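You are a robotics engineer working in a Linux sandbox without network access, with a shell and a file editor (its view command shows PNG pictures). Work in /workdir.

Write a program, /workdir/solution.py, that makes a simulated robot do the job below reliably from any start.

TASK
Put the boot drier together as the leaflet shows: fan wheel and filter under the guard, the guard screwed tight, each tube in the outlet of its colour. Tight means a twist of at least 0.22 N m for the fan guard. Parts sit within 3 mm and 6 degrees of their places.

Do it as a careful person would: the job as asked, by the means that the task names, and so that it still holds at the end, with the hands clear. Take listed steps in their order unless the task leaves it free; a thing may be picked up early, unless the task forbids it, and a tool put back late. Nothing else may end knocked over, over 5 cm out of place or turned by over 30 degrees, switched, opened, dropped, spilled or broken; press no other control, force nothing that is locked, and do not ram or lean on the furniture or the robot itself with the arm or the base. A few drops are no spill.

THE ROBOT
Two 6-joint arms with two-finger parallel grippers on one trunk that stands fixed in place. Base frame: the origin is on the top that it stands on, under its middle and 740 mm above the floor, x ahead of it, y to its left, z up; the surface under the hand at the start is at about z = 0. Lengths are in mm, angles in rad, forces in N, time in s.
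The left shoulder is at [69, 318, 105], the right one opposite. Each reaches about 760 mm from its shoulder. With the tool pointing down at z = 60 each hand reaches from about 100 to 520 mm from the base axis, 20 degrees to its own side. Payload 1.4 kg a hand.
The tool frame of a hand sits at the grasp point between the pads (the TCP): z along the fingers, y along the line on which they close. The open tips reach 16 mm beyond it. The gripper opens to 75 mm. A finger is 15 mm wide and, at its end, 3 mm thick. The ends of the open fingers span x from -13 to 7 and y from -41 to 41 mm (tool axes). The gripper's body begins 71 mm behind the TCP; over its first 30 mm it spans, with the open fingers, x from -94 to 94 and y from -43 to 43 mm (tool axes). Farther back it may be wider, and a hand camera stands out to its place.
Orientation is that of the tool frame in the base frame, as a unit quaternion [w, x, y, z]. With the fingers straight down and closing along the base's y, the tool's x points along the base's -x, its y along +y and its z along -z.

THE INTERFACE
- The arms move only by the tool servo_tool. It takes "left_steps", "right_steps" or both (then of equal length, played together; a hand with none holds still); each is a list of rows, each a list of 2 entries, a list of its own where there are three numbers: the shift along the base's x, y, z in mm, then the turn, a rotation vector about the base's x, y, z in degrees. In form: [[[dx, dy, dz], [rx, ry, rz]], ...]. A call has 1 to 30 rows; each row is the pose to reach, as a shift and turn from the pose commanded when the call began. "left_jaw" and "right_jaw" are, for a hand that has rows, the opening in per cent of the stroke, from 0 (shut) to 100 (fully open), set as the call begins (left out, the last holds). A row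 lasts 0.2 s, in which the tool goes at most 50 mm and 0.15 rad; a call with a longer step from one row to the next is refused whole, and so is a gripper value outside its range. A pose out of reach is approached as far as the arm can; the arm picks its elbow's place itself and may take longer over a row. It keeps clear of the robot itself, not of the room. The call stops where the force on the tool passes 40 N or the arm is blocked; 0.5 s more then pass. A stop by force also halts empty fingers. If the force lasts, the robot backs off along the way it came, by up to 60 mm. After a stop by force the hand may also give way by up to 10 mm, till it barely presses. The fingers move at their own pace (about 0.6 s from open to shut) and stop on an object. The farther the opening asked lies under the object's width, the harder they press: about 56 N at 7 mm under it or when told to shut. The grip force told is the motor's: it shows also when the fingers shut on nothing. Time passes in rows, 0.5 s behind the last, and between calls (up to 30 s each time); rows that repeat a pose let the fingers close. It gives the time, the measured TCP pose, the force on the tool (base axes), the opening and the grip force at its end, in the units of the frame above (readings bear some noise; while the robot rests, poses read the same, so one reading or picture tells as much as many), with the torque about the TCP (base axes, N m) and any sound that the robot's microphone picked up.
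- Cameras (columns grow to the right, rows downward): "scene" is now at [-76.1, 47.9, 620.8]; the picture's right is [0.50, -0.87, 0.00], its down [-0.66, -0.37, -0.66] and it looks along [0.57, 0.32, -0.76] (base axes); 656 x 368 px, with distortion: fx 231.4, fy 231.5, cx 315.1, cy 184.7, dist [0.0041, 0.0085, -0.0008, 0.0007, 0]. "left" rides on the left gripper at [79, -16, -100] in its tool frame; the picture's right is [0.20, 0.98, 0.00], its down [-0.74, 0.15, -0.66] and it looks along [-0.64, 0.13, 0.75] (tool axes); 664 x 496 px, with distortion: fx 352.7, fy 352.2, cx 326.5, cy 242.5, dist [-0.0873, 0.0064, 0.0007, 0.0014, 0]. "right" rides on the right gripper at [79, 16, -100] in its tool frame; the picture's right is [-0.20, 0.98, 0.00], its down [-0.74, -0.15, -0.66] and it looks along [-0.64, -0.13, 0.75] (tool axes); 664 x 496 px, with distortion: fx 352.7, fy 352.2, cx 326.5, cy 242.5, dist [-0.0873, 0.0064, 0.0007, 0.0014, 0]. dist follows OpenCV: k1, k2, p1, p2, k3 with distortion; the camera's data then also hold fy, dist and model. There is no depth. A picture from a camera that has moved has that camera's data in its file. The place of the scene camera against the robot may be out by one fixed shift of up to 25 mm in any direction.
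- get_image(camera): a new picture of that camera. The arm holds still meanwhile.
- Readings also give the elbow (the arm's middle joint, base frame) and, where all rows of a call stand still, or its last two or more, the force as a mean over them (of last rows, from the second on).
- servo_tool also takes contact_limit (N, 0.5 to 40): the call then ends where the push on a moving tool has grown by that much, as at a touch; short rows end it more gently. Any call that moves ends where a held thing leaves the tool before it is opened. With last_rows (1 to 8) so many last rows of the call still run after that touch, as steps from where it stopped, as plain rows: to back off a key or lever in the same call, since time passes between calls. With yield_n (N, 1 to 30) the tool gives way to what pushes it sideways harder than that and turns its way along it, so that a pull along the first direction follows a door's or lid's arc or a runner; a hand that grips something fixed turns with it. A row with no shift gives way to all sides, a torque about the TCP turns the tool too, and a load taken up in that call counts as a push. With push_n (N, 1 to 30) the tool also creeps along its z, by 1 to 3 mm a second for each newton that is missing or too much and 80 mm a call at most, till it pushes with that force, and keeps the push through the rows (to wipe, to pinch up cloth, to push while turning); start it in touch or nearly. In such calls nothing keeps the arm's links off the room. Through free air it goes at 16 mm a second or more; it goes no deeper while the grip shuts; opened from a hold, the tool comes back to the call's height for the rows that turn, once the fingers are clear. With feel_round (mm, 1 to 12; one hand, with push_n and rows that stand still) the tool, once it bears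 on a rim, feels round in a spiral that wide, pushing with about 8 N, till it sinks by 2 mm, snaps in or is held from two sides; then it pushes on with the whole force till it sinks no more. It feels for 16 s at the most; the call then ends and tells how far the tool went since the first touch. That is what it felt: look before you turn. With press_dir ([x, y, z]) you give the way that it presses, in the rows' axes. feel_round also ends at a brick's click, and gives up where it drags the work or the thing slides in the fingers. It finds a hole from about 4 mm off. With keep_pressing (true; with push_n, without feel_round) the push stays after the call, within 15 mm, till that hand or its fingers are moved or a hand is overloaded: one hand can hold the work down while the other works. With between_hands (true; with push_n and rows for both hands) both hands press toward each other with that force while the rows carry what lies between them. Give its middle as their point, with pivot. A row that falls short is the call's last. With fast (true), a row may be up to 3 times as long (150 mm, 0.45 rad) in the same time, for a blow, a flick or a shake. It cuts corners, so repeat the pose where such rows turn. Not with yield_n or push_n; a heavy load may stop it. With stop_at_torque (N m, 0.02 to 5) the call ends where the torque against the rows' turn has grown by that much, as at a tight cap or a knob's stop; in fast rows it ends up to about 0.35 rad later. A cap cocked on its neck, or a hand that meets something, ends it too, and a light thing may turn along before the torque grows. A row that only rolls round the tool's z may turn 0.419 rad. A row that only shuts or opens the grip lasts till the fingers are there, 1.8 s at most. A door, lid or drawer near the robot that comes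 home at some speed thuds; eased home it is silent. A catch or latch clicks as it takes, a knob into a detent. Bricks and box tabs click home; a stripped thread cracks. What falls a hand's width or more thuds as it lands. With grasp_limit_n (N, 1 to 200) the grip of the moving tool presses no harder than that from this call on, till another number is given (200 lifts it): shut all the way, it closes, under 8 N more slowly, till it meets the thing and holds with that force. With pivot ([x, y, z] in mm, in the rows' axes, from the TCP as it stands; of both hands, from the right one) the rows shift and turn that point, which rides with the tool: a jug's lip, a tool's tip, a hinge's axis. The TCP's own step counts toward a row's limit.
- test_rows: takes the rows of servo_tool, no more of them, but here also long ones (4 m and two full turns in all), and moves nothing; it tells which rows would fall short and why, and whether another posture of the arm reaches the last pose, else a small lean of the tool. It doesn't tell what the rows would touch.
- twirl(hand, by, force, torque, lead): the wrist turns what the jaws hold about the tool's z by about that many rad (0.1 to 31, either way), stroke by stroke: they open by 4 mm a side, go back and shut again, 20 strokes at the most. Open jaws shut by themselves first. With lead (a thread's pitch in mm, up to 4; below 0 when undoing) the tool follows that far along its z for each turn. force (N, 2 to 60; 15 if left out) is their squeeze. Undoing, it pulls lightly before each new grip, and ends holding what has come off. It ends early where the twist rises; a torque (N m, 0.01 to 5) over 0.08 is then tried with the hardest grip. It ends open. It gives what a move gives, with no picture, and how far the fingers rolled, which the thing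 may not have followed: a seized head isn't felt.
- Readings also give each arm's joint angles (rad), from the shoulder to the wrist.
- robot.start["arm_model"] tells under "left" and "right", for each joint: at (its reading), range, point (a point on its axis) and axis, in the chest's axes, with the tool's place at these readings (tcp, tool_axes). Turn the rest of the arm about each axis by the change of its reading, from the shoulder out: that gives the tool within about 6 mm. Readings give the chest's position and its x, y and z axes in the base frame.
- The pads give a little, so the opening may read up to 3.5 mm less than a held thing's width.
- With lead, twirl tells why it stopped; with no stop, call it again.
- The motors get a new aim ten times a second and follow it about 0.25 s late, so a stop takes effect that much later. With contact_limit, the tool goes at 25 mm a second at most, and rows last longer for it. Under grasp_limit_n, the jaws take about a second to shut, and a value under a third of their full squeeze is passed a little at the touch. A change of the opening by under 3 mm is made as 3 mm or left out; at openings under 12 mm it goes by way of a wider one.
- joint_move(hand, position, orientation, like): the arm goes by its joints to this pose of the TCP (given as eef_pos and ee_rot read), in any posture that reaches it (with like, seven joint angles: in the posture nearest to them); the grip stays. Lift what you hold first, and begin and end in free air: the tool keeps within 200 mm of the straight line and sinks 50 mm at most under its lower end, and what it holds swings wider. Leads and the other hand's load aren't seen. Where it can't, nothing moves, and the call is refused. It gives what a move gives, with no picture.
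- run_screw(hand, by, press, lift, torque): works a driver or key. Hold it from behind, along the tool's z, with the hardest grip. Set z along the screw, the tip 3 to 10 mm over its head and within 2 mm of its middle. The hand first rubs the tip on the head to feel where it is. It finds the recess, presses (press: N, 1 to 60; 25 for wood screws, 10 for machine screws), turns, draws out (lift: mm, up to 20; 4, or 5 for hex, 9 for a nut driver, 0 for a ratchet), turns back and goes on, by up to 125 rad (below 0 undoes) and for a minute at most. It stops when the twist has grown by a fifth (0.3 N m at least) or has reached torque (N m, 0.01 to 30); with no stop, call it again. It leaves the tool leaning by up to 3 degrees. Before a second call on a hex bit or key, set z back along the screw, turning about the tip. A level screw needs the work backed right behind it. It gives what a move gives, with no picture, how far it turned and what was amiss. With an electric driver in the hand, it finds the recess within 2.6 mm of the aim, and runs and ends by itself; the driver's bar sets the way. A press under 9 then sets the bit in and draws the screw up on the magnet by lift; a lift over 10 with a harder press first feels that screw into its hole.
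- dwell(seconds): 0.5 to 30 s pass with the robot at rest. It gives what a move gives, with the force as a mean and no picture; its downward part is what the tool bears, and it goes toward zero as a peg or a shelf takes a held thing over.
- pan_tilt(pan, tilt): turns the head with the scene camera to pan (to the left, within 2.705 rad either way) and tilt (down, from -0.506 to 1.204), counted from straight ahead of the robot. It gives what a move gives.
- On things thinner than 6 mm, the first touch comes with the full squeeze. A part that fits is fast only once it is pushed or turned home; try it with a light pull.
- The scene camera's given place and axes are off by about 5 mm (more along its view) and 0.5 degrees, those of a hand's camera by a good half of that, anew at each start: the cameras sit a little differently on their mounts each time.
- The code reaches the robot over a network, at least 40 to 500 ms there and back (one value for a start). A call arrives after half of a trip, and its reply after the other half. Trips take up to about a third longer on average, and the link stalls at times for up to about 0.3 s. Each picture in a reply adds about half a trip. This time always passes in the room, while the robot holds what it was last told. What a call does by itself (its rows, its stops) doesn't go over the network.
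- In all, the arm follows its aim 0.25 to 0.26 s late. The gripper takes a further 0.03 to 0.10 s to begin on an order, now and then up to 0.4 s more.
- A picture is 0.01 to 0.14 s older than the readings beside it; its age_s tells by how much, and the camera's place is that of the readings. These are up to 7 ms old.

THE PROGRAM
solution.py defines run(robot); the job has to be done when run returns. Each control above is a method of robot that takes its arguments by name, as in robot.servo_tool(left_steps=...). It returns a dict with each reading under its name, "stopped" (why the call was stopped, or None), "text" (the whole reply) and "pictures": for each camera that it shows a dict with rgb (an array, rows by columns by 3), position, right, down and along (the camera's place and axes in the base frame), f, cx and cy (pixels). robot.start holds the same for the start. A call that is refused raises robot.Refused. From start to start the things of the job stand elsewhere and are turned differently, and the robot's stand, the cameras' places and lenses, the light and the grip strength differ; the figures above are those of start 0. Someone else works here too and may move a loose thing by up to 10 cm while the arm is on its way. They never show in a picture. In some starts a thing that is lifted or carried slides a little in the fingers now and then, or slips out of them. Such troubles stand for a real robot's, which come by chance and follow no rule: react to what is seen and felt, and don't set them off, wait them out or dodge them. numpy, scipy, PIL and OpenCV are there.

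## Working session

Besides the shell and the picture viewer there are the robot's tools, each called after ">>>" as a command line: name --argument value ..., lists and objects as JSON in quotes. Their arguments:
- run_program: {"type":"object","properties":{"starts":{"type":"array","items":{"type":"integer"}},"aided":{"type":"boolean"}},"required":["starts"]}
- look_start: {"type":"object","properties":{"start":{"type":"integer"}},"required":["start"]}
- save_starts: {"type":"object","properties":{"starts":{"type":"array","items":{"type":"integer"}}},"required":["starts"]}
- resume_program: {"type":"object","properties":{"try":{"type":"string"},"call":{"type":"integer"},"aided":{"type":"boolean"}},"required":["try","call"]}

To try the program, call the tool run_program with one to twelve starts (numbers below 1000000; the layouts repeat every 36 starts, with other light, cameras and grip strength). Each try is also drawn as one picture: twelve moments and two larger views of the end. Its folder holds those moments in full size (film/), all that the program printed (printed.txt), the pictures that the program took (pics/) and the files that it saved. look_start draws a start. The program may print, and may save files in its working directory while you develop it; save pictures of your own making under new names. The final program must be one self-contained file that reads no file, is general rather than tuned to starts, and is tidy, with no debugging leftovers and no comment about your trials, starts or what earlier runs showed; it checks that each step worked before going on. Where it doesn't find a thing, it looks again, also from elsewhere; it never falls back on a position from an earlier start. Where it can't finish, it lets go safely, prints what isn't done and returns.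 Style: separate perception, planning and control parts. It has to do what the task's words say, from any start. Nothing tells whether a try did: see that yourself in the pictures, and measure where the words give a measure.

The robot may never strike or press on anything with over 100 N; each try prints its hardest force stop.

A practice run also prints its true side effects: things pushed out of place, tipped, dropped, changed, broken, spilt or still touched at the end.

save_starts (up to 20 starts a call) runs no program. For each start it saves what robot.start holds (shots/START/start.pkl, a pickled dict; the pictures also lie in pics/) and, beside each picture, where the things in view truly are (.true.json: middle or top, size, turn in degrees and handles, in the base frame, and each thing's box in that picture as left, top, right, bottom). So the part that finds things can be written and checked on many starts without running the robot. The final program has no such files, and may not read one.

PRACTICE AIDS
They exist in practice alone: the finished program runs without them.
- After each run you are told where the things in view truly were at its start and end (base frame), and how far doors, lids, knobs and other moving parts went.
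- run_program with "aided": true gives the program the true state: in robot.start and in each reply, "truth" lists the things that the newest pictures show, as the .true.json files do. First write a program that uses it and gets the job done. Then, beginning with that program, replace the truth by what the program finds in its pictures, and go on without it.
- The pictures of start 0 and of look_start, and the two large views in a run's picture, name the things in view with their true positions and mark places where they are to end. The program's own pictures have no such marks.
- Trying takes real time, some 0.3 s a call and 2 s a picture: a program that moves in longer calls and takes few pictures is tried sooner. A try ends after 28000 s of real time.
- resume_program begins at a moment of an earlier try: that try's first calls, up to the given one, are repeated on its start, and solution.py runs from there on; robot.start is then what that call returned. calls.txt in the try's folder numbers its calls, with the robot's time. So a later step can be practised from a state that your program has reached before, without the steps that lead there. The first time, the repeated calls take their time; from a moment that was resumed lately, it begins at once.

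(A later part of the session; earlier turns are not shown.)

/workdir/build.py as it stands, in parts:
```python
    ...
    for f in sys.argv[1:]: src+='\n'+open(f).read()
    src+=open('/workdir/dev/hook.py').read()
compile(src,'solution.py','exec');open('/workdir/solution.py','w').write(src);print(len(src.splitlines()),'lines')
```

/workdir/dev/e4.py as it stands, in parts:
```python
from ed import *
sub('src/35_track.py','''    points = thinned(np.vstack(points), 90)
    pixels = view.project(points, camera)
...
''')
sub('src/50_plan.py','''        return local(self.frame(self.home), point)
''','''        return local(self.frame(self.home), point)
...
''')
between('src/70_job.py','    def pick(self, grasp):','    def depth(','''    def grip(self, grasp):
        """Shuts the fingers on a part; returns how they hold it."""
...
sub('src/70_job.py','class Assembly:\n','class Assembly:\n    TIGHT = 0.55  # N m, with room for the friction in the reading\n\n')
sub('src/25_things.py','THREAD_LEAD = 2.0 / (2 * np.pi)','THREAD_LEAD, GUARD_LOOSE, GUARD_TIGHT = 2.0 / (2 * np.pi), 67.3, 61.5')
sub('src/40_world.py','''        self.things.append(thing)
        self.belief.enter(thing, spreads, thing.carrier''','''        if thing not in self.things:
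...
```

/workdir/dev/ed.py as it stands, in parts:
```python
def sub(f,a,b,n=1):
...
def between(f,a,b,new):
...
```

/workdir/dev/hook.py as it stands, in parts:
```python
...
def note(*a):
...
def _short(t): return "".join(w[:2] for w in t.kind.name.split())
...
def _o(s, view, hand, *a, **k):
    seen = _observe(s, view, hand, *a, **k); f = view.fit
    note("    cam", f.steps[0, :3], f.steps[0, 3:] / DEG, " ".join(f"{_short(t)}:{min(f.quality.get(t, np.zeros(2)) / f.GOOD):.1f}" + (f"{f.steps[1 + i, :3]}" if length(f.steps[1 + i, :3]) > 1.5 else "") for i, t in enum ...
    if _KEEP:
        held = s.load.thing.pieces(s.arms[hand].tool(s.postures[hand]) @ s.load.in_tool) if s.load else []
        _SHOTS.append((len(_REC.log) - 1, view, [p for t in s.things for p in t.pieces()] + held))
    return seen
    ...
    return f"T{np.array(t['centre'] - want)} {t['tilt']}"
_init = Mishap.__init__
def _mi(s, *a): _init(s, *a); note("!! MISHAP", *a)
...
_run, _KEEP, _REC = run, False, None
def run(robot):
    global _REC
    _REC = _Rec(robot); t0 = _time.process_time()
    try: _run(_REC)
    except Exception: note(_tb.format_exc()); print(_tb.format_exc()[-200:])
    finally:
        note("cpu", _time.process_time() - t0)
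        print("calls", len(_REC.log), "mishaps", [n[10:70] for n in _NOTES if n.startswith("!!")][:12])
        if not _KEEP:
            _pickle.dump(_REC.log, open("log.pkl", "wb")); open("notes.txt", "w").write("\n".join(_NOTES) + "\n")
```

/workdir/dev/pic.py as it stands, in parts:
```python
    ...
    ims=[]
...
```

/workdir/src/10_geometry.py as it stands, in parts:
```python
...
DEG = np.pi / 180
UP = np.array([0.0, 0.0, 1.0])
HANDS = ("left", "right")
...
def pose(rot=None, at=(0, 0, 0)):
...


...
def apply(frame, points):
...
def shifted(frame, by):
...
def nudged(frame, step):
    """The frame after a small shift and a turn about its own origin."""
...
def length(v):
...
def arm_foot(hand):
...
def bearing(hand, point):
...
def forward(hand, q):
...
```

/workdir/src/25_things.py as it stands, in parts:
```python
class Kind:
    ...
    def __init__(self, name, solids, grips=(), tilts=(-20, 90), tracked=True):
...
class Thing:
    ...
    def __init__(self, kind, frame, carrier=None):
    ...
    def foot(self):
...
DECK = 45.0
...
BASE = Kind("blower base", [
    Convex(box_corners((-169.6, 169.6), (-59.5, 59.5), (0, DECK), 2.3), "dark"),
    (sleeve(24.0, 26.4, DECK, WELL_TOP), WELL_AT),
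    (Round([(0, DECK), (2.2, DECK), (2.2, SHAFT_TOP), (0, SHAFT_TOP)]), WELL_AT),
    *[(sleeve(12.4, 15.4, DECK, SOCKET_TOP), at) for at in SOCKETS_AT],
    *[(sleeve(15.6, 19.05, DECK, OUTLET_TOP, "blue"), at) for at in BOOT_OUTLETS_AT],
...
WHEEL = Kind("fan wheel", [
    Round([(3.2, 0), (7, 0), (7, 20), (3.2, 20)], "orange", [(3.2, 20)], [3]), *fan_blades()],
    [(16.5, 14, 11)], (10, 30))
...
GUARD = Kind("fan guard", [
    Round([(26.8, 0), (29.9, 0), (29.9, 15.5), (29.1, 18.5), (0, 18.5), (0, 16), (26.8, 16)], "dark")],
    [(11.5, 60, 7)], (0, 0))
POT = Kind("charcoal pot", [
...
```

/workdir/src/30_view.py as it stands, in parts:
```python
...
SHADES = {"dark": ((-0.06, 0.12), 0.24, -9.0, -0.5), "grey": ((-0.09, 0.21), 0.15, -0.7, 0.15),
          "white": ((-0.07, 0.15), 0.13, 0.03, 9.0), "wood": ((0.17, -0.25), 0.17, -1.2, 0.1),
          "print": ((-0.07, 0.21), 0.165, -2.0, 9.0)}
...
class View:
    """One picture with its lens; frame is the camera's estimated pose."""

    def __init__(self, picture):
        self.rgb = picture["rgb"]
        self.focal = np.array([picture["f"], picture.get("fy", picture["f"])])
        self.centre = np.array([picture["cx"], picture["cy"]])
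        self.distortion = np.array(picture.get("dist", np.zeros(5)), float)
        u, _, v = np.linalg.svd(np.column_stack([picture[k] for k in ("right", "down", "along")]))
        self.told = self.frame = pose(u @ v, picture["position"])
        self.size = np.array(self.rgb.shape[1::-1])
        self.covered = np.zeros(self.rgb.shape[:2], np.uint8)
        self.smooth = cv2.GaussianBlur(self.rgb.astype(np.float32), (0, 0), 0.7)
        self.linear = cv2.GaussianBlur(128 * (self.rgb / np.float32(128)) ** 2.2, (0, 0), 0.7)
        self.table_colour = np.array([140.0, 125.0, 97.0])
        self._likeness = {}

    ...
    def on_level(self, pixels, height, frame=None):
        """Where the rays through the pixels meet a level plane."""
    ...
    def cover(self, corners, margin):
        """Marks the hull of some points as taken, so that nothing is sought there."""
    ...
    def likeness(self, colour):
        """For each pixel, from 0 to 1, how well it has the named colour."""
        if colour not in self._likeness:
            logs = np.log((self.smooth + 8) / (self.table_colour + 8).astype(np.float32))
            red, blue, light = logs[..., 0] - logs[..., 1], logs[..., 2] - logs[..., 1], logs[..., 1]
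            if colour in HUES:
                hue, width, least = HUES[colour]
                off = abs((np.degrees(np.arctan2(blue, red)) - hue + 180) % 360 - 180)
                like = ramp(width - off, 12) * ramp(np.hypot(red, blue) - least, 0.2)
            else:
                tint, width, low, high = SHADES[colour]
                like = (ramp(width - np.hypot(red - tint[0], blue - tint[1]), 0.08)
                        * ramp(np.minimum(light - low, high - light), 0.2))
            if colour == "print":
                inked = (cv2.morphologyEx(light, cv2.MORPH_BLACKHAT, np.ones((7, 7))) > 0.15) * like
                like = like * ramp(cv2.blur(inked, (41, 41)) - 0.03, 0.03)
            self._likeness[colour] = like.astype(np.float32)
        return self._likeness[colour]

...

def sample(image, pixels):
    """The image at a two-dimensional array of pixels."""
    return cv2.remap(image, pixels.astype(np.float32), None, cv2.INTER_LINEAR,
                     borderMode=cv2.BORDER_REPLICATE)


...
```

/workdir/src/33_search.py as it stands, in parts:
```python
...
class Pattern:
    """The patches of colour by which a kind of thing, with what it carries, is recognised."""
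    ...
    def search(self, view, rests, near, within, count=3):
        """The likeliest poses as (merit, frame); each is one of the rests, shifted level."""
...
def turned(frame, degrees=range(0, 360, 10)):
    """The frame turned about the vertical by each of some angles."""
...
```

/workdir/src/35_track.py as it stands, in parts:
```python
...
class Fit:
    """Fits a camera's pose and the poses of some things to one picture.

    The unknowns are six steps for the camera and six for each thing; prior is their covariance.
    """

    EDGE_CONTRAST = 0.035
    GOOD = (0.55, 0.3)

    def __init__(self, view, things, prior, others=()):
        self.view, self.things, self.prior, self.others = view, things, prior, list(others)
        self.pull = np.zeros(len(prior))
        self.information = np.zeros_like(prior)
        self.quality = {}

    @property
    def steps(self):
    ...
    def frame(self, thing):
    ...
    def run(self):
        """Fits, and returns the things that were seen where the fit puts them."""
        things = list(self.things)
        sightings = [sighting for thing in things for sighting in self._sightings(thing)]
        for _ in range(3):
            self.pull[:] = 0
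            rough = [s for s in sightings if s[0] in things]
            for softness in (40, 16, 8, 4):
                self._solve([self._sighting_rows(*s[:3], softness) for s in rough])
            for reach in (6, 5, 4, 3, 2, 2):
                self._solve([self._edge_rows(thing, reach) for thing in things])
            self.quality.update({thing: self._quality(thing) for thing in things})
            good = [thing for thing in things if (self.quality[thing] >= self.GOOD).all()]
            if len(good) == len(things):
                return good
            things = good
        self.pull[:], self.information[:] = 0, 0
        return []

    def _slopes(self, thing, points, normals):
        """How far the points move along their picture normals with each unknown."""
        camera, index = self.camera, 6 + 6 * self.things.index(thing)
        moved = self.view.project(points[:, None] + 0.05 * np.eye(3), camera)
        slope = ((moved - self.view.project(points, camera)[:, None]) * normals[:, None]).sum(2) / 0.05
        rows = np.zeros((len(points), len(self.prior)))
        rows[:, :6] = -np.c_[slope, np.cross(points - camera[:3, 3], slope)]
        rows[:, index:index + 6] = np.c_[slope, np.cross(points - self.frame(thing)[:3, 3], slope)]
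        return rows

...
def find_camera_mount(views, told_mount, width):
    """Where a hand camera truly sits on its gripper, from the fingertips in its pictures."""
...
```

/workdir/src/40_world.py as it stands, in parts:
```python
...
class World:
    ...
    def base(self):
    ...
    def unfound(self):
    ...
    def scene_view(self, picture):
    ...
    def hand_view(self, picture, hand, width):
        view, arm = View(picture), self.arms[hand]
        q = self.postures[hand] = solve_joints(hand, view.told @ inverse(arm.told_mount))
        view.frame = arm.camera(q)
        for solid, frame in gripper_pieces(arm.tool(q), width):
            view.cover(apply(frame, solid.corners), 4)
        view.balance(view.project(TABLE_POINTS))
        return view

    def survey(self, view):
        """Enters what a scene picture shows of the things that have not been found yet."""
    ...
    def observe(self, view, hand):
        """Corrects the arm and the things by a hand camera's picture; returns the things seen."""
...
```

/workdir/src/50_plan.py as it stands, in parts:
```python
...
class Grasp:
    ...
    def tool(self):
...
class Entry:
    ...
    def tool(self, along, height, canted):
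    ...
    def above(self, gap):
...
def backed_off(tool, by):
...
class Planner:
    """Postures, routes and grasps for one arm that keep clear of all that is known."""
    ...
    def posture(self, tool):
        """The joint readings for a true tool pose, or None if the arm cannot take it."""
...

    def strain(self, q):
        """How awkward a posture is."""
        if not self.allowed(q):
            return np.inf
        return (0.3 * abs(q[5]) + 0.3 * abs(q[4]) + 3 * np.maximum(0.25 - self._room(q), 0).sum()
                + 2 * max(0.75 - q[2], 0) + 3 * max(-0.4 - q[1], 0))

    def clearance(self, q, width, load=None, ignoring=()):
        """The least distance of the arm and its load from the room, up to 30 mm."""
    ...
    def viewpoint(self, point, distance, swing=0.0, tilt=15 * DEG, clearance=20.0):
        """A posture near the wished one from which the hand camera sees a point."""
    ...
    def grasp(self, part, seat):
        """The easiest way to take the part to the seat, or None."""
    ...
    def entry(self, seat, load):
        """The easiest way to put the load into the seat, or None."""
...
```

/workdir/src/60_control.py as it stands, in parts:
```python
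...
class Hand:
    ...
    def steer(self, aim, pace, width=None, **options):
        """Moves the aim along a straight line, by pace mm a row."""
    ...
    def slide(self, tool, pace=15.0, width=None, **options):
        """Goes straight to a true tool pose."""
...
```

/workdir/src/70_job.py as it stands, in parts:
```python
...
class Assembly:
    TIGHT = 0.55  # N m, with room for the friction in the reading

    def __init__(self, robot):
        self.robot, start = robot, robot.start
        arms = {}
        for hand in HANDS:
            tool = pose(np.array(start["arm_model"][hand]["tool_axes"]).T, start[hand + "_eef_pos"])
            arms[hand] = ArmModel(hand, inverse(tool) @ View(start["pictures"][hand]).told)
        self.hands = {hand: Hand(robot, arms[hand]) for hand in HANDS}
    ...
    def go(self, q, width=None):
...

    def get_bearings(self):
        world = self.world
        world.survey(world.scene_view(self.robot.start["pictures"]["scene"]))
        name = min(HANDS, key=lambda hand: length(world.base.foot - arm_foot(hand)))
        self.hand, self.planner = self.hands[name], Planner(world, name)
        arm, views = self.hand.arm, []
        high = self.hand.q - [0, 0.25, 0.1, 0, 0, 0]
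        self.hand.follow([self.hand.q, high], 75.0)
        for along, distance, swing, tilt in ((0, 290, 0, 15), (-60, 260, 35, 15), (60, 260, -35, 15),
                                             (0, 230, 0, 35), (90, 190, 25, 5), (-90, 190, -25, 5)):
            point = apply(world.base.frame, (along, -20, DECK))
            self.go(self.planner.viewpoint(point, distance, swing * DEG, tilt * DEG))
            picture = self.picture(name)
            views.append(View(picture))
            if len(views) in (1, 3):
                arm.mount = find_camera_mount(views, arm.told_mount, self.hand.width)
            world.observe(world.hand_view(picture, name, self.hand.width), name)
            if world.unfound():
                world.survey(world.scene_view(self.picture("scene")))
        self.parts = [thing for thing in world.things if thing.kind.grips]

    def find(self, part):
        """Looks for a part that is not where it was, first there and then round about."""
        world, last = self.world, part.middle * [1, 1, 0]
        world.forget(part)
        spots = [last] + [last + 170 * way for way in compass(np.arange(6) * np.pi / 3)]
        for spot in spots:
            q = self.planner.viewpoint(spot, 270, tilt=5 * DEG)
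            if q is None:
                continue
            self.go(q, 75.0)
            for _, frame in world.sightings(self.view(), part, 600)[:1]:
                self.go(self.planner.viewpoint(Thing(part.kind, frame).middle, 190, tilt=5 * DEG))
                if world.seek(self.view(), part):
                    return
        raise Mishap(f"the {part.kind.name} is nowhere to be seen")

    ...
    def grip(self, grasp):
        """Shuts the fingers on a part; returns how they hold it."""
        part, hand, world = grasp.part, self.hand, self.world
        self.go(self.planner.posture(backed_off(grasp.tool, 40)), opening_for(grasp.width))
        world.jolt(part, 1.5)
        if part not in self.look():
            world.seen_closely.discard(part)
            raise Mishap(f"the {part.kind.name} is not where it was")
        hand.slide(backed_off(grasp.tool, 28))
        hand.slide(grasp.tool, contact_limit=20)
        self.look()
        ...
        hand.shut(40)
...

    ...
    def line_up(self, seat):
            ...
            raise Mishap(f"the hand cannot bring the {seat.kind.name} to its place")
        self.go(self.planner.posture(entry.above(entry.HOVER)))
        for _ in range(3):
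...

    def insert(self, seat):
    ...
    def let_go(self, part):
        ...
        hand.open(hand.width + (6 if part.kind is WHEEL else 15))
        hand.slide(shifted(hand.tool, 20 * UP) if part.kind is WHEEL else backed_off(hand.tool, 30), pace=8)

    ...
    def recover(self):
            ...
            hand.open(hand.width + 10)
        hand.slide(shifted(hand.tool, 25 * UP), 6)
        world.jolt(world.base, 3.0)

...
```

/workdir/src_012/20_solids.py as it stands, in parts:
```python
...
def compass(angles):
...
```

```bash
cd /workdir/dev && cat > e5.py <<'E'
from ed import *
sub('src/25_things.py','''(0, 16), (26.8, 16)], "dark")],''','''(0, 16), (26.8, 16)],
          "dark", [(26.8, 18.6)])],''')
sub('src/30_view.py','''    def __init__(self, picture):
        self.rgb = picture["rgb"]
''','''    def __init__(self, picture, shaded=False):
        self.rgb, self.shaded = picture["rgb"], shaded
''')
sub('src/30_view.py','''    """One picture with its lens; frame is the camera's estimated pose."""''','''    """One picture with its lens; frame is the camera's estimated pose.

    In a shaded view, things may lie in the hand's shadow.
    """''')
sub('src/30_view.py','''                tint, width, low, high = SHADES[colour]
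''','''                tint, width, low, high = SHADES[colour]
                if self.shaded and colour in ("grey", "white"):
                    width, low = width + 0.08, low - 0.6
''')
sub('src/30_view.py','''def sample(image, pixels):''','''def merged(views):
    """Of views from one place the first, with each pixel from where it is farthest from cover."""
    view = views[0]
    room = [cv2.distanceTransform(1 - other.covered, cv2.DIST_L2, 3).clip(max=25) for other in views]
    for k, other in enumerate(views):
        taken = np.argmax(room, axis=0) == k
        view.smooth[taken], view.linear[taken] = other.smooth[taken], other.linear[taken]
        view.covered &= other.covered
    return view


def sample(image, pixels):''')
sub('src/40_world.py','view, arm = View(picture), self.arms[hand]','view, arm = View(picture, shaded=True), self.arms[hand]')
sub('src/35_track.py','''    GOOD = (0.55, 0.3)
''','')
sub('src/35_track.py','''if (self.quality[thing] >= self.GOOD).all()]''','''if self.certainty(thing) >= 1]''')
sub('src/35_track.py','''    def _slopes(self, thing, points, normals):''','''    def certainty(self, thing):
        """1 or more if the thing shows well enough; dark things lose contour on the dark deck."""
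        edges, colour = self.quality[thing]
        if thing.kind.colour == "dark":
            return min(edges / 0.4, colour / 0.4)
        return edges / (0.85 - min(colour, 0.3))

    def _slopes(self, thing, points, normals):''')
sub('dev/hook.py','''{min(f.quality.get(t, np.zeros(2)) / f.GOOD):.1f}''','''{f.certainty(t):.1f}''')
sub('src/50_plan.py','''    def strain(self, q):''','''    def posture_near(self, tool):
        """Like posture, but with the hand leant about its TCP as far as the arm needs that."""
        across = compass(bearing(self.hand, tool[:3, 3]) - np.pi / 2)
        for degrees in sorted(range(-21, 70, 3), key=abs):
            q = self.posture(nudged(tool, np.r_[0, 0, 0, degrees * DEG * across]))
            if q is not None:
                return q
        return None

    def strain(self, q):''')
between('src/70_job.py','    def get_bearings(self):','    def find(','''    def glide(self, tool, pace=15.0):
        """Goes straight through free air, as near to a tool pose as the arm can."""
        q = self.planner.posture_near(tool)
        if q is not None:
            self.hand.steer(forward(self.hand.name, q), pace)

    def overview(self, toward, earlier=()):
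        """A scene view without the arm, from pictures with it swung high to either side of a point."""
        hand, world, views = self.hand, self.world, list(earlier)
        swings = bearing(hand.name, toward) + np.array([-45, 45]) * DEG
        for swing in sorted(swings, key=lambda angle: abs(angle - hand.q[0])):
            q = np.r_[swing, self.ALOFT]
            if self.planner.clearance(q, 75.0) > 20:
                self.go(q, 75.0)
            world.postures[hand.name] = hand.q
            views.insert(0, world.scene_view(self.picture("scene")))
        return merged(views)

    def get_bearings(self):
        world = self.world
        first = world.scene_view(self.robot.start["pictures"]["scene"])
        finds = Pattern(BASE).search(first, turned(pose()), np.zeros(2), 900)
        middle = finds[0][1][:3, 3] if finds else first.on_level(first.centre, 0)[0]
        name = min(HANDS, key=lambda hand: length(middle - arm_foot(hand)))
        self.hand, self.planner = self.hands[name], Planner(world, name)
        earlier = world.scene_view(self.robot.start["pictures"]["scene"])
        self.glide(shifted(self.hand.tool, 220 * UP), 25)
        world.survey(self.overview(middle, [earlier]))
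        arm, views = self.hand.arm, []
        for along, distance, swing, tilt in ((0, 290, 0, 15), (-60, 260, 35, 15), (60, 260, -35, 15),
                                             (0, 230, 0, 35), (90, 190, 25, 5), (-90, 190, -25, 5)):
            point = apply(world.base.frame, (along, -20, DECK))
            self.go(self.planner.viewpoint(point, distance, swing * DEG, tilt * DEG))
            picture = self.picture(name)
            views.append(View(picture))
            if len(views) in (1, 3):
                arm.mount = find_camera_mount(views, arm.told_mount, self.hand.width)
            world.observe(world.hand_view(picture, name, self.hand.width), name)
            if world.unfound():
                world.survey(world.scene_view(self.picture("scene")))
        self.parts = [thing for thing in world.things if thing.kind.grips]
        note("  bearings", _errors(self))  # DEV

''')
sub('src/70_job.py','''    TIGHT = 0.55''','''    ALOFT = (-0.25, 1.3, 1.3, 0, 0)
    TIGHT = 0.55''')
sub('src/70_job.py','self.go(self.planner.posture(backed_off(grasp.tool, 40))','self.go(self.planner.posture_near(backed_off(grasp.tool, 40))')
sub('src/70_job.py','hand.slide(backed_off(grasp.tool, 28))','self.glide(backed_off(grasp.tool, 28))')
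sub('src/70_job.py','self.go(self.planner.posture(entry.above(entry.HOVER)))','self.go(self.planner.posture_near(entry.above(entry.HOVER)))')
sub('src/70_job.py','hand.slide(shifted(hand.tool, 20 * UP) if part.kind is WHEEL else backed_off(hand.tool, 30), pace=8)','self.glide(shifted(hand.tool, 20 * UP) if part.kind is WHEEL else backed_off(hand.tool, 30), 8)')
sub('src/70_job.py','hand.slide(shifted(hand.tool, 25 * UP), 6)','self.glide(shifted(hand.tool, 25 * UP), 6)')
sub('dev/hook.py','_init = Mishap','''def _errors(job):
    T = {(t["name"], tuple(t["centre"])): t for _, _, r in _REC.log for t in r.get("truth", [])}.values()
    out, shift = [], None
    for th in job.world.things:
        c = [t for t in T if t["name"] == th.kind.name]
        if c and not th.carrier:
            t = min(c, key=lambda t: length(t["centre"][:2] - th.foot[:2])); e = th.foot[:2] - t["centre"][:2]
            if shift is None: shift = e; out.append(f"shift{e}")
            a = (np.arctan2(th.frame[1, 0], th.frame[0, 0]) / DEG - t["yaw"] + 180) % 360 - 180
            if length(e - shift) > 5 or th.kind.radius > 50: out.append(f"{_short(th)}{(e - shift).round()}" + (f"{a:.0f}" if th.kind.radius > 50 else ""))
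    return " ".join(out)
_init = Mishap''')
sub('dev/hook.py','print(_tb.format_exc()[-200:])','print(_tb.format_exc().splitlines()[-1][-100:])')
sub('dev/hook.py','''[n[10:70] for n in _NOTES if n.startswith("!!")][:12])''','''dict(__import__("collections").Counter(n[14:60] for n in _NOTES if n.startswith("!!"))))''')
E
python e5.py && cd .. && python build.py && cat > dev/sum.sh <<'E'
#!/bin/bash
# sum.sh RUN starts... : one line per part
r=$1;shift
for s in "$@"; do echo "#### $s"; grep -E "^(==|  [a-z]|!!|cpu|    unfound \['|[A-Za-z]*Error)" /workdir/runs/${r}_start$s/notes.txt | grep -v "entry\|range" | cut -c1-170 | tr -s ' ' | sed 's/\[ /[/g;s/ T\[[^ ]* [^ ]* \([^]]*\)\]/ T\1/' | awk '/^==/{printf "\n"} {printf "%s;",$0}'; echo; done
E
chmod +x dev/sum.sh
```

```text
2091 lines
```

>>> run_program --starts '[4,13,21,34,8,25]' --aided true

```text
start 4: the program ran to its end; ended at 551 s after 342 calls; force stops 0; side effects: none; picture: runs/020_start4/film.png
truly, at the start (base frame, mm): fan wheel middle [234.0, -161.0, 10.0], turned -55.0 degrees; air filter middle [284.0, -245.0, 6.0], turned -67.0 degrees; charcoal pot middle [156.0, -149.0, 15.0], turned -27.0 degrees; charcoal pot middle [310.0, -362.0, 15.0], turned -11.0 degrees; glove tube middle [162.0, 68.0, 45.0], turned -42.0 degrees; glove nozzle middle [633.0, -332.0, 42.0], turned -61.0 degrees; boot tube middle [215.0, 128.0, 60.0], turned -42.0 degrees; boot nozzle middle [704.0, -294.0, 37.0], turned -61.0 degrees; boot tube middle [267.0, 81.0, 60.0], turned -42.0 degrees; boot nozzle middle [737.0, -355.0, 37.0], turned -61.0 degrees; glove tube middle [214.0, 22.0, 45.0], turned -42.0 degrees; glove nozzle middle [667.0, -393.0, 42.0], turned -61.0 degrees; fan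 guard middle [357.0, -294.0, 10.0], turned -50.0 degrees; blower base middle [403.0, -134.0, 35.0], turned -45.0 degrees; tube board middle [215.0, 75.0, 11.0], turned -42.0 degrees; nozzle holder middle [685.0, -344.0, 11.0], turned -61.0 degrees
truly, at the end (base frame, mm): air filter middle [403.0, -134.0, 72.0], turned -53.0 degrees; charcoal pot middle [456.0, -234.0, 60.0], turned -67.0 degrees; charcoal pot middle [303.0, -81.0, 60.0], turned 49.0 degrees; glove tube middle [322.0, -18.0, 80.0], turned -81.0 degrees; glove nozzle middle [322.0, -18.0, 135.0], turned -15.0 degrees; boot tube middle [367.0, -62.0, 95.0], turned -79.0 degrees; boot nozzle middle [367.0, -62.0, 160.0], turned -27.0 degrees; boot tube middle [476.0, -171.0, 95.0], turned -83.0 degrees; boot nozzle middle [476.0, -171.0, 160.0], turned -56.0 degrees; glove tube middle [520.0, -215.0, 80.0], turned -95.0 degrees; glove nozzle middle [520.0, -215.0, 135.0], turned -34.0 degrees; fan guard middle [403.0, -134.0, 71.0], turned -33.0 degrees; blower base middle [403.0, -134.0, 35.0], turned -45.0 degrees; tube board middle [214.0, 75.0, 11.0], turned -42.0 degrees; leaflet middle [557.0, 82.0, 133.0], turned -55.0 degrees; nozzle holder middle [685.0, -345.0, 11.0], turned -62.0 degrees
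calls 343 mishaps {}

start 13: the program ran to its end; ended at 393 s after 226 calls; force stops 0; side effects: airer pot0 is still touched; picture: runs/020_start13/film.png
truly, at the start (base frame, mm): fan wheel middle [402.0, 382.0, 10.0], turned -159.0 degrees; air filter middle [370.0, 280.0, 6.0], turned -131.0 degrees; charcoal pot middle [567.0, 403.0, 15.0], turned -146.0 degrees; charcoal pot middle [296.0, 307.0, 15.0], turned -163.0 degrees; glove tube middle [774.0, 444.0, 45.0], turned -155.0 degrees; glove nozzle middle [148.0, 81.0, 42.0], turned -123.0 degrees; boot tube middle [808.0, 371.0, 60.0], turned -155.0 degrees; boot nozzle middle [215.0, 37.0, 37.0], turned -123.0 degrees; boot tube middle [744.0, 342.0, 60.0], turned -155.0 degrees; boot nozzle middle [176.0, -21.0, 37.0], turned -123.0 degrees; glove tube middle [710.0, 414.0, 45.0], turned -155.0 degrees; glove nozzle middle [109.0, 23.0, 42.0], turned -123.0 degrees; fan guard middle [293.0, 217.0, 10.0], turned -128.0 degrees; nozzle holder middle [162.0, 30.0, 11.0], turned -123.0 degrees; leaflet middle [701.0, 31.0, 133.0], turned -137.0 degrees
truly, at the end (base frame, mm): air filter middle [467.0, 198.0, 72.0], turned -148.0 degrees; charcoal pot middle [515.0, 290.0, 105.0], turned -149.0 degrees; charcoal pot middle [519.0, 298.0, 60.0], turned -180.0 degrees; glove nozzle middle [148.0, 81.0, 42.0], turned -123.0 degrees; boot tube middle [808.0, 371.0, 60.0], turned -155.0 degrees; boot nozzle middle [215.0, 37.0, 37.0], turned -123.0 degrees; boot tube middle [744.0, 342.0, 60.0], turned -155.0 degrees; boot nozzle middle [176.0, -21.0, 37.0], turned -123.0 degrees; glove nozzle middle [109.0, 23.0, 42.0], turned -123.0 degrees; fan guard middle [466.0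, 198.0, 71.0], turned -133.0 degrees; blower base middle [466.0, 198.0, 35.0], turned -135.0 degrees; tube board middle [759.0, 393.0, 11.0], turned -155.0 degrees; leaflet middle [701.0, 31.0, 133.0], turned -137.0 degrees; nozzle holder middle [162.0, 30.0, 11.0], turned -123.0 degrees
<run_path>.Mishap: gave up
calls 227 mishaps {'charcoal pot does not sit in its place': 1, 'fingers missed the charcoal pot': 1, 'charcoal pot stays on the rim': 3, ' up': 1}

start 21: the program ran to its end; ended at 575 s after 344 calls; force stops 0; side effects: none; picture: runs/020_start21/film.png
truly, at the start (base frame, mm): fan wheel middle [528.0, -293.0, 10.0], turned 140.0 degrees; air filter middle [481.0, -199.0, 6.0], turned 155.0 degrees; charcoal pot middle [611.0, -225.0, 15.0], turned 162.0 degrees; charcoal pot middle [383.0, -68.0, 15.0], turned 137.0 degrees; glove nozzle middle [226.0, -36.0, 42.0], turned 148.0 degrees; boot tube middle [594.0, -597.0, 60.0], turned 159.0 degrees; boot nozzle middle [183.0, -104.0, 37.0], turned 148.0 degrees; boot tube middle [528.0, -572.0, 60.0], turned 159.0 degrees; boot nozzle middle [124.0, -66.0, 37.0], turned 148.0 degrees; glove nozzle middle [167.0, 1.0, 42.0], turned 148.0 degrees; fan guard middle [437.0, -101.0, 10.0], turned 130.0 degrees; blower base middle [375.0, -290.0, 35.0], turned 135.0 degrees; leaflet middle [253.0, -561.0, 133.0], turned 137.0 degrees; tube board middle [575.0, -547.0, 11.0], turned 159.0 degrees; nozzle holder middle [175.0, -51.0, 11.0], turned 148.0 degrees
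truly, at the end (base frame, mm): air filter middle [375.0, -290.0, 72.0], turned 144.0 degrees; charcoal pot middle [322.0, -190.0, 60.0], turned 178.0 degrees; charcoal pot middle [475.0, -343.0, 60.0], turned 97.0 degrees; glove tube middle [257.0, -210.0, 80.0], turned -76.0 degrees; glove nozzle middle [454.0, -407.0, 135.0], turned 75.0 degrees; boot tube middle [302.0, -254.0, 95.0], turned -92.0 degrees; boot nozzle middle [302.0, -254.0, 160.0], turned 105.0 degrees; boot tube middle [411.0, -363.0, 95.0], turned -176.0 degrees; boot nozzle middle [411.0, -363.0, 160.0], turned 45.0 degrees; glove tube middle [454.0, -407.0, 80.0], turned 172.0 degrees; glove nozzle middle [256.0, -210.0, 135.0], turned 95.0 degrees; fan guard middle [375.0, -290.0, 71.0], turned 94.0 degrees; blower base middle [375.0, -290.0, 35.0], turned 135.0 degrees; nozzle holder middle [175.0, -52.0, 11.0], turned 148.0 degrees; leaflet middle [253.0, -561.0, 133.0], turned 137.0 degrees
calls 345 mishaps {}

start 34: the program ran to its end; ended at 10 s after 5 calls; force stops 0; side effects: none; picture: runs/020_start34/film.png
truly, at the start (base frame, mm): fan wheel middle [484.0, -336.0, 10.0], turned 113.0 degrees; air filter middle [354.0, -259.0, 6.0], turned 142.0 degrees; charcoal pot middle [497.0, -424.0, 15.0], turned 121.0 degrees; charcoal pot middle [389.0, -168.0, 15.0], turned 155.0 degrees; glove tube middle [570.0, -618.0, 45.0], turned 149.0 degrees; glove nozzle middle [244.0, -49.0, 42.0], turned 100.0 degrees; boot tube middle [528.0, -686.0, 60.0], turned 149.0 degrees; boot nozzle middle [166.0, -63.0, 37.0], turned 100.0 degrees; boot tube middle [468.0, -650.0, 60.0], turned 149.0 degrees; boot nozzle middle [153.0, 6.0, 37.0], turned 100.0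 degrees; glove tube middle [510.0, -581.0, 45.0], turned 149.0 degrees; glove nozzle middle [232.0, 20.0, 42.0], turned 100.0 degrees; fan guard middle [459.0, -245.0, 10.0], turned 136.0 degrees; leaflet middle [105.0, -603.0, 133.0], turned 139.0 degrees; blower base middle [304.0, -361.0, 35.0], turned 135.0 degrees; tube board middle [519.0, -634.0, 11.0], turned 149.0 degrees
truly, at the end (base frame, mm): fan wheel middle [484.0, -336.0, 10.0], turned 113.0 degrees; air filter middle [354.0, -259.0, 6.0], turned 142.0 degrees; charcoal pot middle [497.0, -424.0, 15.0], turned 121.0 degrees; charcoal pot middle [389.0, -168.0, 15.0], turned 155.0 degrees; glove tube middle [570.0, -618.0, 45.0], turned 149.0 degrees; glove nozzle middle [244.0, -49.0, 42.0], turned 100.0 degrees; boot tube middle [528.0, -686.0, 60.0], turned 149.0 degrees; boot nozzle middle [166.0, -63.0, 37.0], turned 100.0 degrees; boot tube middle [468.0, -650.0, 60.0], turned 149.0 degrees; boot nozzle middle [153.0, 6.0, 37.0], turned 100.0 degrees; glove tube middle [510.0, -581.0, 45.0], turned 149.0 degrees; glove nozzle middle [232.0, 20.0, 42.0], turned 100.0 degrees; fan guard middle [459.0, -245.0, 10.0], turned 136.0 degrees; blower base middle [304.0, -361.0, 35.0], turned 135.0 degrees; nozzle holder middle [199.0, -22.0, 11.0], turned 100.0 degrees
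<run_path>.Mishap: the arm finds no free way
calls 6 mishaps {'arm finds no free way': 1}

start 8: the program ran to its end; ended at 588 s after 290 calls; force stops 0; side effects: airer tube1 is still touched; picture: runs/020_start8/film.png
truly, at the start (base frame, mm): fan wheel middle [399.0, 393.0, 10.0], turned -126.0 degrees; air filter middle [345.0, 326.0, 6.0], turned -131.0 degrees; charcoal pot middle [486.0, 465.0, 15.0], turned -138.0 degrees; charcoal pot middle [193.0, 239.0, 15.0], turned -147.0 degrees; glove tube middle [703.0, 441.0, 45.0], turned -113.0 degrees; glove nozzle middle [155.0, 74.0, 42.0], turned -124.0 degrees; boot tube middle [777.0, 410.0, 60.0], turned -113.0 degrees; boot nozzle middle [221.0, 30.0, 37.0], turned -124.0 degrees; boot tube middle [750.0, 345.0, 60.0], turned -113.0 degrees; boot nozzle middle [182.0, -29.0, 37.0], turned -124.0 degrees; glove tube middle [676.0, 376.0, 45.0], turned -113.0 degrees; glove nozzle middle [116.0, 16.0, 42.0], turned -124.0 degrees; fan guard middle [295.0, 257.0, 10.0], turned -131.0 degrees; blower base middle [431.0, 233.0, 35.0], turned -135.0 degrees; leaflet middle [539.0, -65.0, 133.0], turned -149.0 degrees; tube board middle [727.0, 393.0, 11.0], turned -113.0 degrees
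truly, at the end (base frame, mm): air filter middle [432.0, 233.0, 72.0], turned -145.0 degrees; charcoal pot middle [485.0, 333.0, 60.0], turned -153.0 degrees; charcoal pot middle [332.0, 180.0, 60.0], turned -161.0 degrees; glove tube middle [351.0, 116.0, 80.0], turned -155.0 degrees; glove nozzle middle [155.0, 74.0, 42.0], turned -124.0 degrees; boot tube middle [400.0, 160.0, 146.0], turned -129.0 degrees; boot nozzle middle [221.0, 30.0, 37.0], turned -124.0 degrees; boot tube middle [505.0, 269.0, 95.0], turned -105.0 degrees; boot nozzle middle [182.0, -29.0, 37.0], turned -124.0 degrees; glove tube middle [550.0, 314.0, 80.0], turned -103.0 degrees; glove nozzle middle [116.0, 16.0, 42.0], turned -124.0 degrees; fan guard middle [431.0, 233.0, 71.0], turned 140.0 degrees; blower base middle [431.0, 233.0, 35.0], turned -135.0 degrees; leaflet middle [539.0, -65.0, 133.0], turned -149.0 degrees; nozzle holder middle [169.0, 23.0, 11.0], turned -124.0 degrees; tube board middle [726.0, 393.0, 11.0], turned -113.0 degrees
<run_path>.Mishap: gave up
calls 291 mishaps {'charcoal pot stays on the rim': 1, 'blower base is not where it was': 5, ' up': 1}

start 25: the program ran to its end; ended at 648 s after 343 calls; force stops 0; side effects: none; picture: runs/020_start25/film.png
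truly, at the start (base frame, mm): fan wheel middle [222.0, -203.0, 10.0], turned -66.0 degrees; air filter middle [321.0, -293.0, 6.0], turned -34.0 degrees; charcoal pot middle [267.0, -38.0, 15.0], turned -38.0 degrees; charcoal pot middle [483.0, -425.0, 15.0], turned -66.0 degrees; glove tube middle [156.0, 70.0, 45.0], turned -35.0 degrees; glove nozzle middle [648.0, -388.0, 42.0], turned -47.0 degrees; boot tube middle [201.0, 136.0, 60.0], turned -35.0 degrees; boot nozzle middle [706.0, -334.0, 37.0], turned -47.0 degrees; boot tube middle [259.0, 96.0, 60.0], turned -35.0 degrees; boot nozzle middle [754.0, -386.0, 37.0], turned -47.0 degrees; glove tube middle [213.0, 30.0, 45.0], turned -35.0 degrees; glove nozzle middle [695.0, -440.0, 42.0], turned -47.0 degrees; fan guard middle [365.0, -362.0, 10.0], turned -47.0 degrees; blower base middle [403.0, -205.0, 35.0], turned -45.0 degrees; tube board middle [207.0, 83.0, 11.0], turned -35.0 degrees; leaflet middle [600.0, 69.0, 133.0], turned -42.0 degrees
truly, at the end (base frame, mm): air filter middle [404.0, -204.0, 72.0], turned -18.0 degrees; charcoal pot middle [457.0, -305.0, 60.0], turned -88.0 degrees; charcoal pot middle [303.0, -152.0, 60.0], turned -18.0 degrees; glove tube middle [521.0, -285.0, 80.0], turned -104.0 degrees; glove nozzle middle [324.0, -87.0, 135.0], turned -5.0 degrees; boot tube middle [476.0, -241.0, 95.0], turned -105.0 degrees; boot nozzle middle [368.0, -132.0, 160.0], turned -45.0 degrees; boot tube middle [368.0, -132.0, 95.0], turned -75.0 degrees; boot nozzle middle [477.0, -241.0, 160.0], turned -35.0 degrees; glove tube middle [323.0, -87.0, 80.0], turned -54.0 degrees; glove nozzle middle [521.0, -285.0, 135.0], turned -36.0 degrees; fan guard middle [403.0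, -205.0, 71.0], turned -21.0 degrees; blower base middle [403.0, -205.0, 35.0], turned -45.0 degrees; tube board middle [208.0, 83.0, 11.0], turned -34.0 degrees; leaflet middle [600.0, 69.0, 133.0], turned -42.0 degrees; nozzle holder middle [700.0, -388.0, 11.0], turned -47.0 degrees
calls 344 mishaps {'glove nozzle is not in the fingers as it shoul': 1}
```

```bash
cd /workdir; grep -h "bearings\|wound" runs/020_start*/notes.txt | cut -c1-200; cat runs/020_start34/notes.txt | cut -c1-160 | head -9; grep -B14 -m1 "does not sit" runs/020_start13/notes.txt | grep -v servo| cut -c1-150; grep -B5 -m2 "base is not" runs/020_start8/notes.txt | grep -v servo| cut -c1-150; grep -B9 -m1 "on the rim" runs/020_start8/notes.txt | cut -c1-150;  grep -B5 -m1 "not in the fing" runs/020_start25/notes.txt | cut -c1-150
```

```text
  bearings shift[-28.2  10.2] blba[0. 0.]-0 le[-14.  -8.]-1 tubo[-2. -2.]-0 noho[-1. -1.]-1
  wound 12.77 [0.05, 0.06, 0.07, 0.09, 0.1, 0.2, 0.56, 0.67] 0.15 T[28.2 -7.7 -5.5] 0
  bearings shift[-10.7   2.7] blba[0. 0.]-0 le[10. -8.]-4 tubo[-1. -2.]0 noho[-1.  2.]-0
  wound 12.91 [0.05, 0.06, 0.1, 0.09, 0.16, 0.27, 0.77, 1.02] 0.12 T[11.3 -2.1 -5.3] 0
  bearings shift[6.5 2.3] blba[0. 0.]0 le[2. 9.]2 tubo[-2.  0.]1 noho[0. 3.]0
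  wound 12.93 [0.05, 0.05, 0.07, 0.04, 0.12, 0.37, 0.65, 0.71] 0.15 T[-8.6 -1.4 -5.4] 0
    self.get_bearings()
  File "solution.py", line 1790, in get_bearings
  bearings shift[-9.8 -7.1] blba[0. 0.]-1 le[9. 2.]-3 tubo[1. 4.]-0 noho[-1. -3.]-1
  wound 12.93 [0.11, 0.08, 0.05, 0.07, 0.12, 0.54, 0.57, 0.68] 0.12 T[ 8.7  6.4 -5.4] 0
  bearings shift[0.4 1.2] blba[0. 0.]0 le[-11.  -9.]0 tubo[-3.  1.]-0 noho[-0. -2.]-0
  wound 12.91 [0.08, 0.0, 0.03, 0.08, 0.08, 0.12, 0.56, 0.61] 0.12 T[-0.5  0.3 -5.3] 0
1 servo 9r [ -0.  -0. 220.]  t 2.90 p [160.1, -541.4, 337.8] F [-1.1, 0.1, -5.3] Tz 0.01 w 75.00 g 0.00 
2 servo 11r [26.  -5.3 -4.8] {'right_jaw': 100.0} t 5.90 p [184.7, -547.5, 333.6] F [1.6, 0.8, 2.2] Tz -0.04 w 75.00 g 0.20 
3 pic scene
4 servo 16r [122.3 372.8   0.3] {'right_jaw': 100.0} t 9.80 p [308.6, -176.5, 334.2] F [-1.4, -0.4, -2.5] Tz 0.01 w 75.00 g 0.10 
5 pic scene
    unfound []
!! MISHAP the arm finds no free way
Traceback (most recent call last):
  File "solution.py", line 2085, in run
  pressed [ 0.3 -0.4  3.4] T[29.4 -7.9  2.1] 0
168 pic left
    cam [-1.   0.4 -0.4] [ 0.1 -0.   0.4] blba:1.0[2.3 1.1 0. ] gltu:1.2 botu:1.5 chpo:0.3 fagu:0.9[2.3 1.1 0. ] chpo:1.3[3.4 1.  4. ]
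  placed True [-0.5  0.2  4. ] 2.79 T[25.6 -8.7  0.1] 0
!! MISHAP the charcoal pot does not sit in its place
272 pic left
    slack 1 [0.98, 0.91]
    held True [ 0.5  0.  -0.2] [-0.4  0.2 -0. ]
    cam [-0.1 -0.8 -0.1] [ 0.1 -0.  -0. ] fagu:1.6 gltu:1.6 gltu:1.6[0.4 1.2 1.2] botu:1.8
!! MISHAP the blower base is not where it was
--
276 pic left
    slack 1 [0.98, 0.92]
    held True [ 0.1 -0.1 -0.2] [0.3 0.1 0. ]
    cam [ 0.  -0.  -0.1] [ 0.  0. -0.] fagu:1.7 gltu:1.6 gltu:1.7 botu:1.8
!! MISHAP the blower base is not where it was
    held True [-0.1  0.   0. ] [-0.1 -0.2  0. ]
    cam [ 0.1 -0.5  1. ] [0.  0.2 0.2] blba:1.7 fagu:1.3 chpo:1.6
183 servo 1r [ 0.7  0.2 -5.4]  t 369.60 p [334.8, 178.9, 85.0] F [1.8, -0.4, 2.4] Tz 0.04 w 22.70 g 35.20 
184 servo 1r [-0.7  1.  -0.6]  t 370.80 p [334.4, 179.4, 85.0] F [2.0, 0.0, 0.9] Tz 0.02 w 22.70 g 35.20 
  entry 8.00 [ 1.   0.  -0.1] [-2.   4.9 14.2]
185 servo 22r [ -0.8  -0.3 -10.9]  t 376.20 p [335.5, 179.8, 85.0] F [-0.5, -0.3, 5.9] Tz -0.02 w 22.70 g 34.70 
  swept [-1.6  2.6 13.9] T[ 2.3 -0.7 12.5] 1
186 servo 30r [0. 0. 0.]  t 383.20 p [335.1, 179.4, 85.0] F [0.1, 0.5, 5.1] Tz 0.00 w 22.70 g 35.30 
  stirred [-0.8  2.7 13.9] T[ 2.3 -0.7 12.5] 1
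!! MISHAP the charcoal pot stays on the rim
273 pic right
    slack 1 [0.62, 0.12]
    slack 4 [0.66, 0.14]
    slack 10 [0.66, 0.14]
    held False [0. 0. 0.] [0. 0. 0.]
!! MISHAP the glove nozzle is not in the fingers as it should be
```

```bash
cd /workdir && grep -A12 "== charcoal" runs/020_start8/notes.txt | tail -13 | head -1; grep -A12 "stays on the rim" runs/020_start8/notes.txt | cut -c1-150 | grep -v "^    "; (python dev/replay.py 020_start13 168 >/dev/null; cp pics/a.png pics/b.png; python dev/replay.py 020_start8 182 272 >/dev/null; cp pics/a.png pics/c.png; python dev/pic.py 020_start25 273; python -c "
import cv2,numpy as np
b,c,a=[cv2.imread(f'pics/{x}.png') for x in 'bca']
cv2.imwrite('pics/a.png',np.vstack([np.hstack([b,cv2.resize(a,b.shape[1::-1])]),c]))")
```

```text
== charcoal pot cost 1.07 tilt 0.00 h 28.00
!! MISHAP the charcoal pot stays on the rim
187 servo 2r [ 2.6 -1.5 12.2]  t 384.60 p [335.0, 179.8, 85.9] F [-0.6, 0.3, -1.3] Tz 0.03 w 22.70 g 34.80 
188 servo 5r [ 0.1  0.5 25.9]  t 386.60 p [335.0, 179.5, 108.0] F [-1.9, 1.1, -3.2] Tz 0.01 w 22.70 g 34.90 
189 servo 3r [ -1.3   0.4 -21.7]  t 388.50 p [333.4, 178.9, 89.0] F [3.7, -0.9, 1.7] Tz -0.03 w 22.70 g 34.70 
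190 pic left
191 servo 1r [-0.2  0.8 -4.9]  t 390.60 p [332.8, 179.4, 84.4] F [0.7, 0.5, 1.6] Tz 0.02 w 22.70 g 34.80 
192 servo 1r [ 0.6  0.8 -0.1]  t 391.80 p [333.2, 180.3, 84.8] F [3.2, -1.6, 2.4] Tz 0.00 w 22.70 g 34.90 
  entry 8.00 [ 1.   0.  -0.1] [-1.7  3.8 13.9]
193 servo 22r [ -2.1  -0.1 -11.3]  t 397.10 p [334.3, 180.3, 85.1] F [-2.0, -0.4, 5.7] Tz 0.04 w 22.70 g 34.80 
  swept [-1.   2.  13.9] T[ 1.6 -1.1 12.5] 1
```

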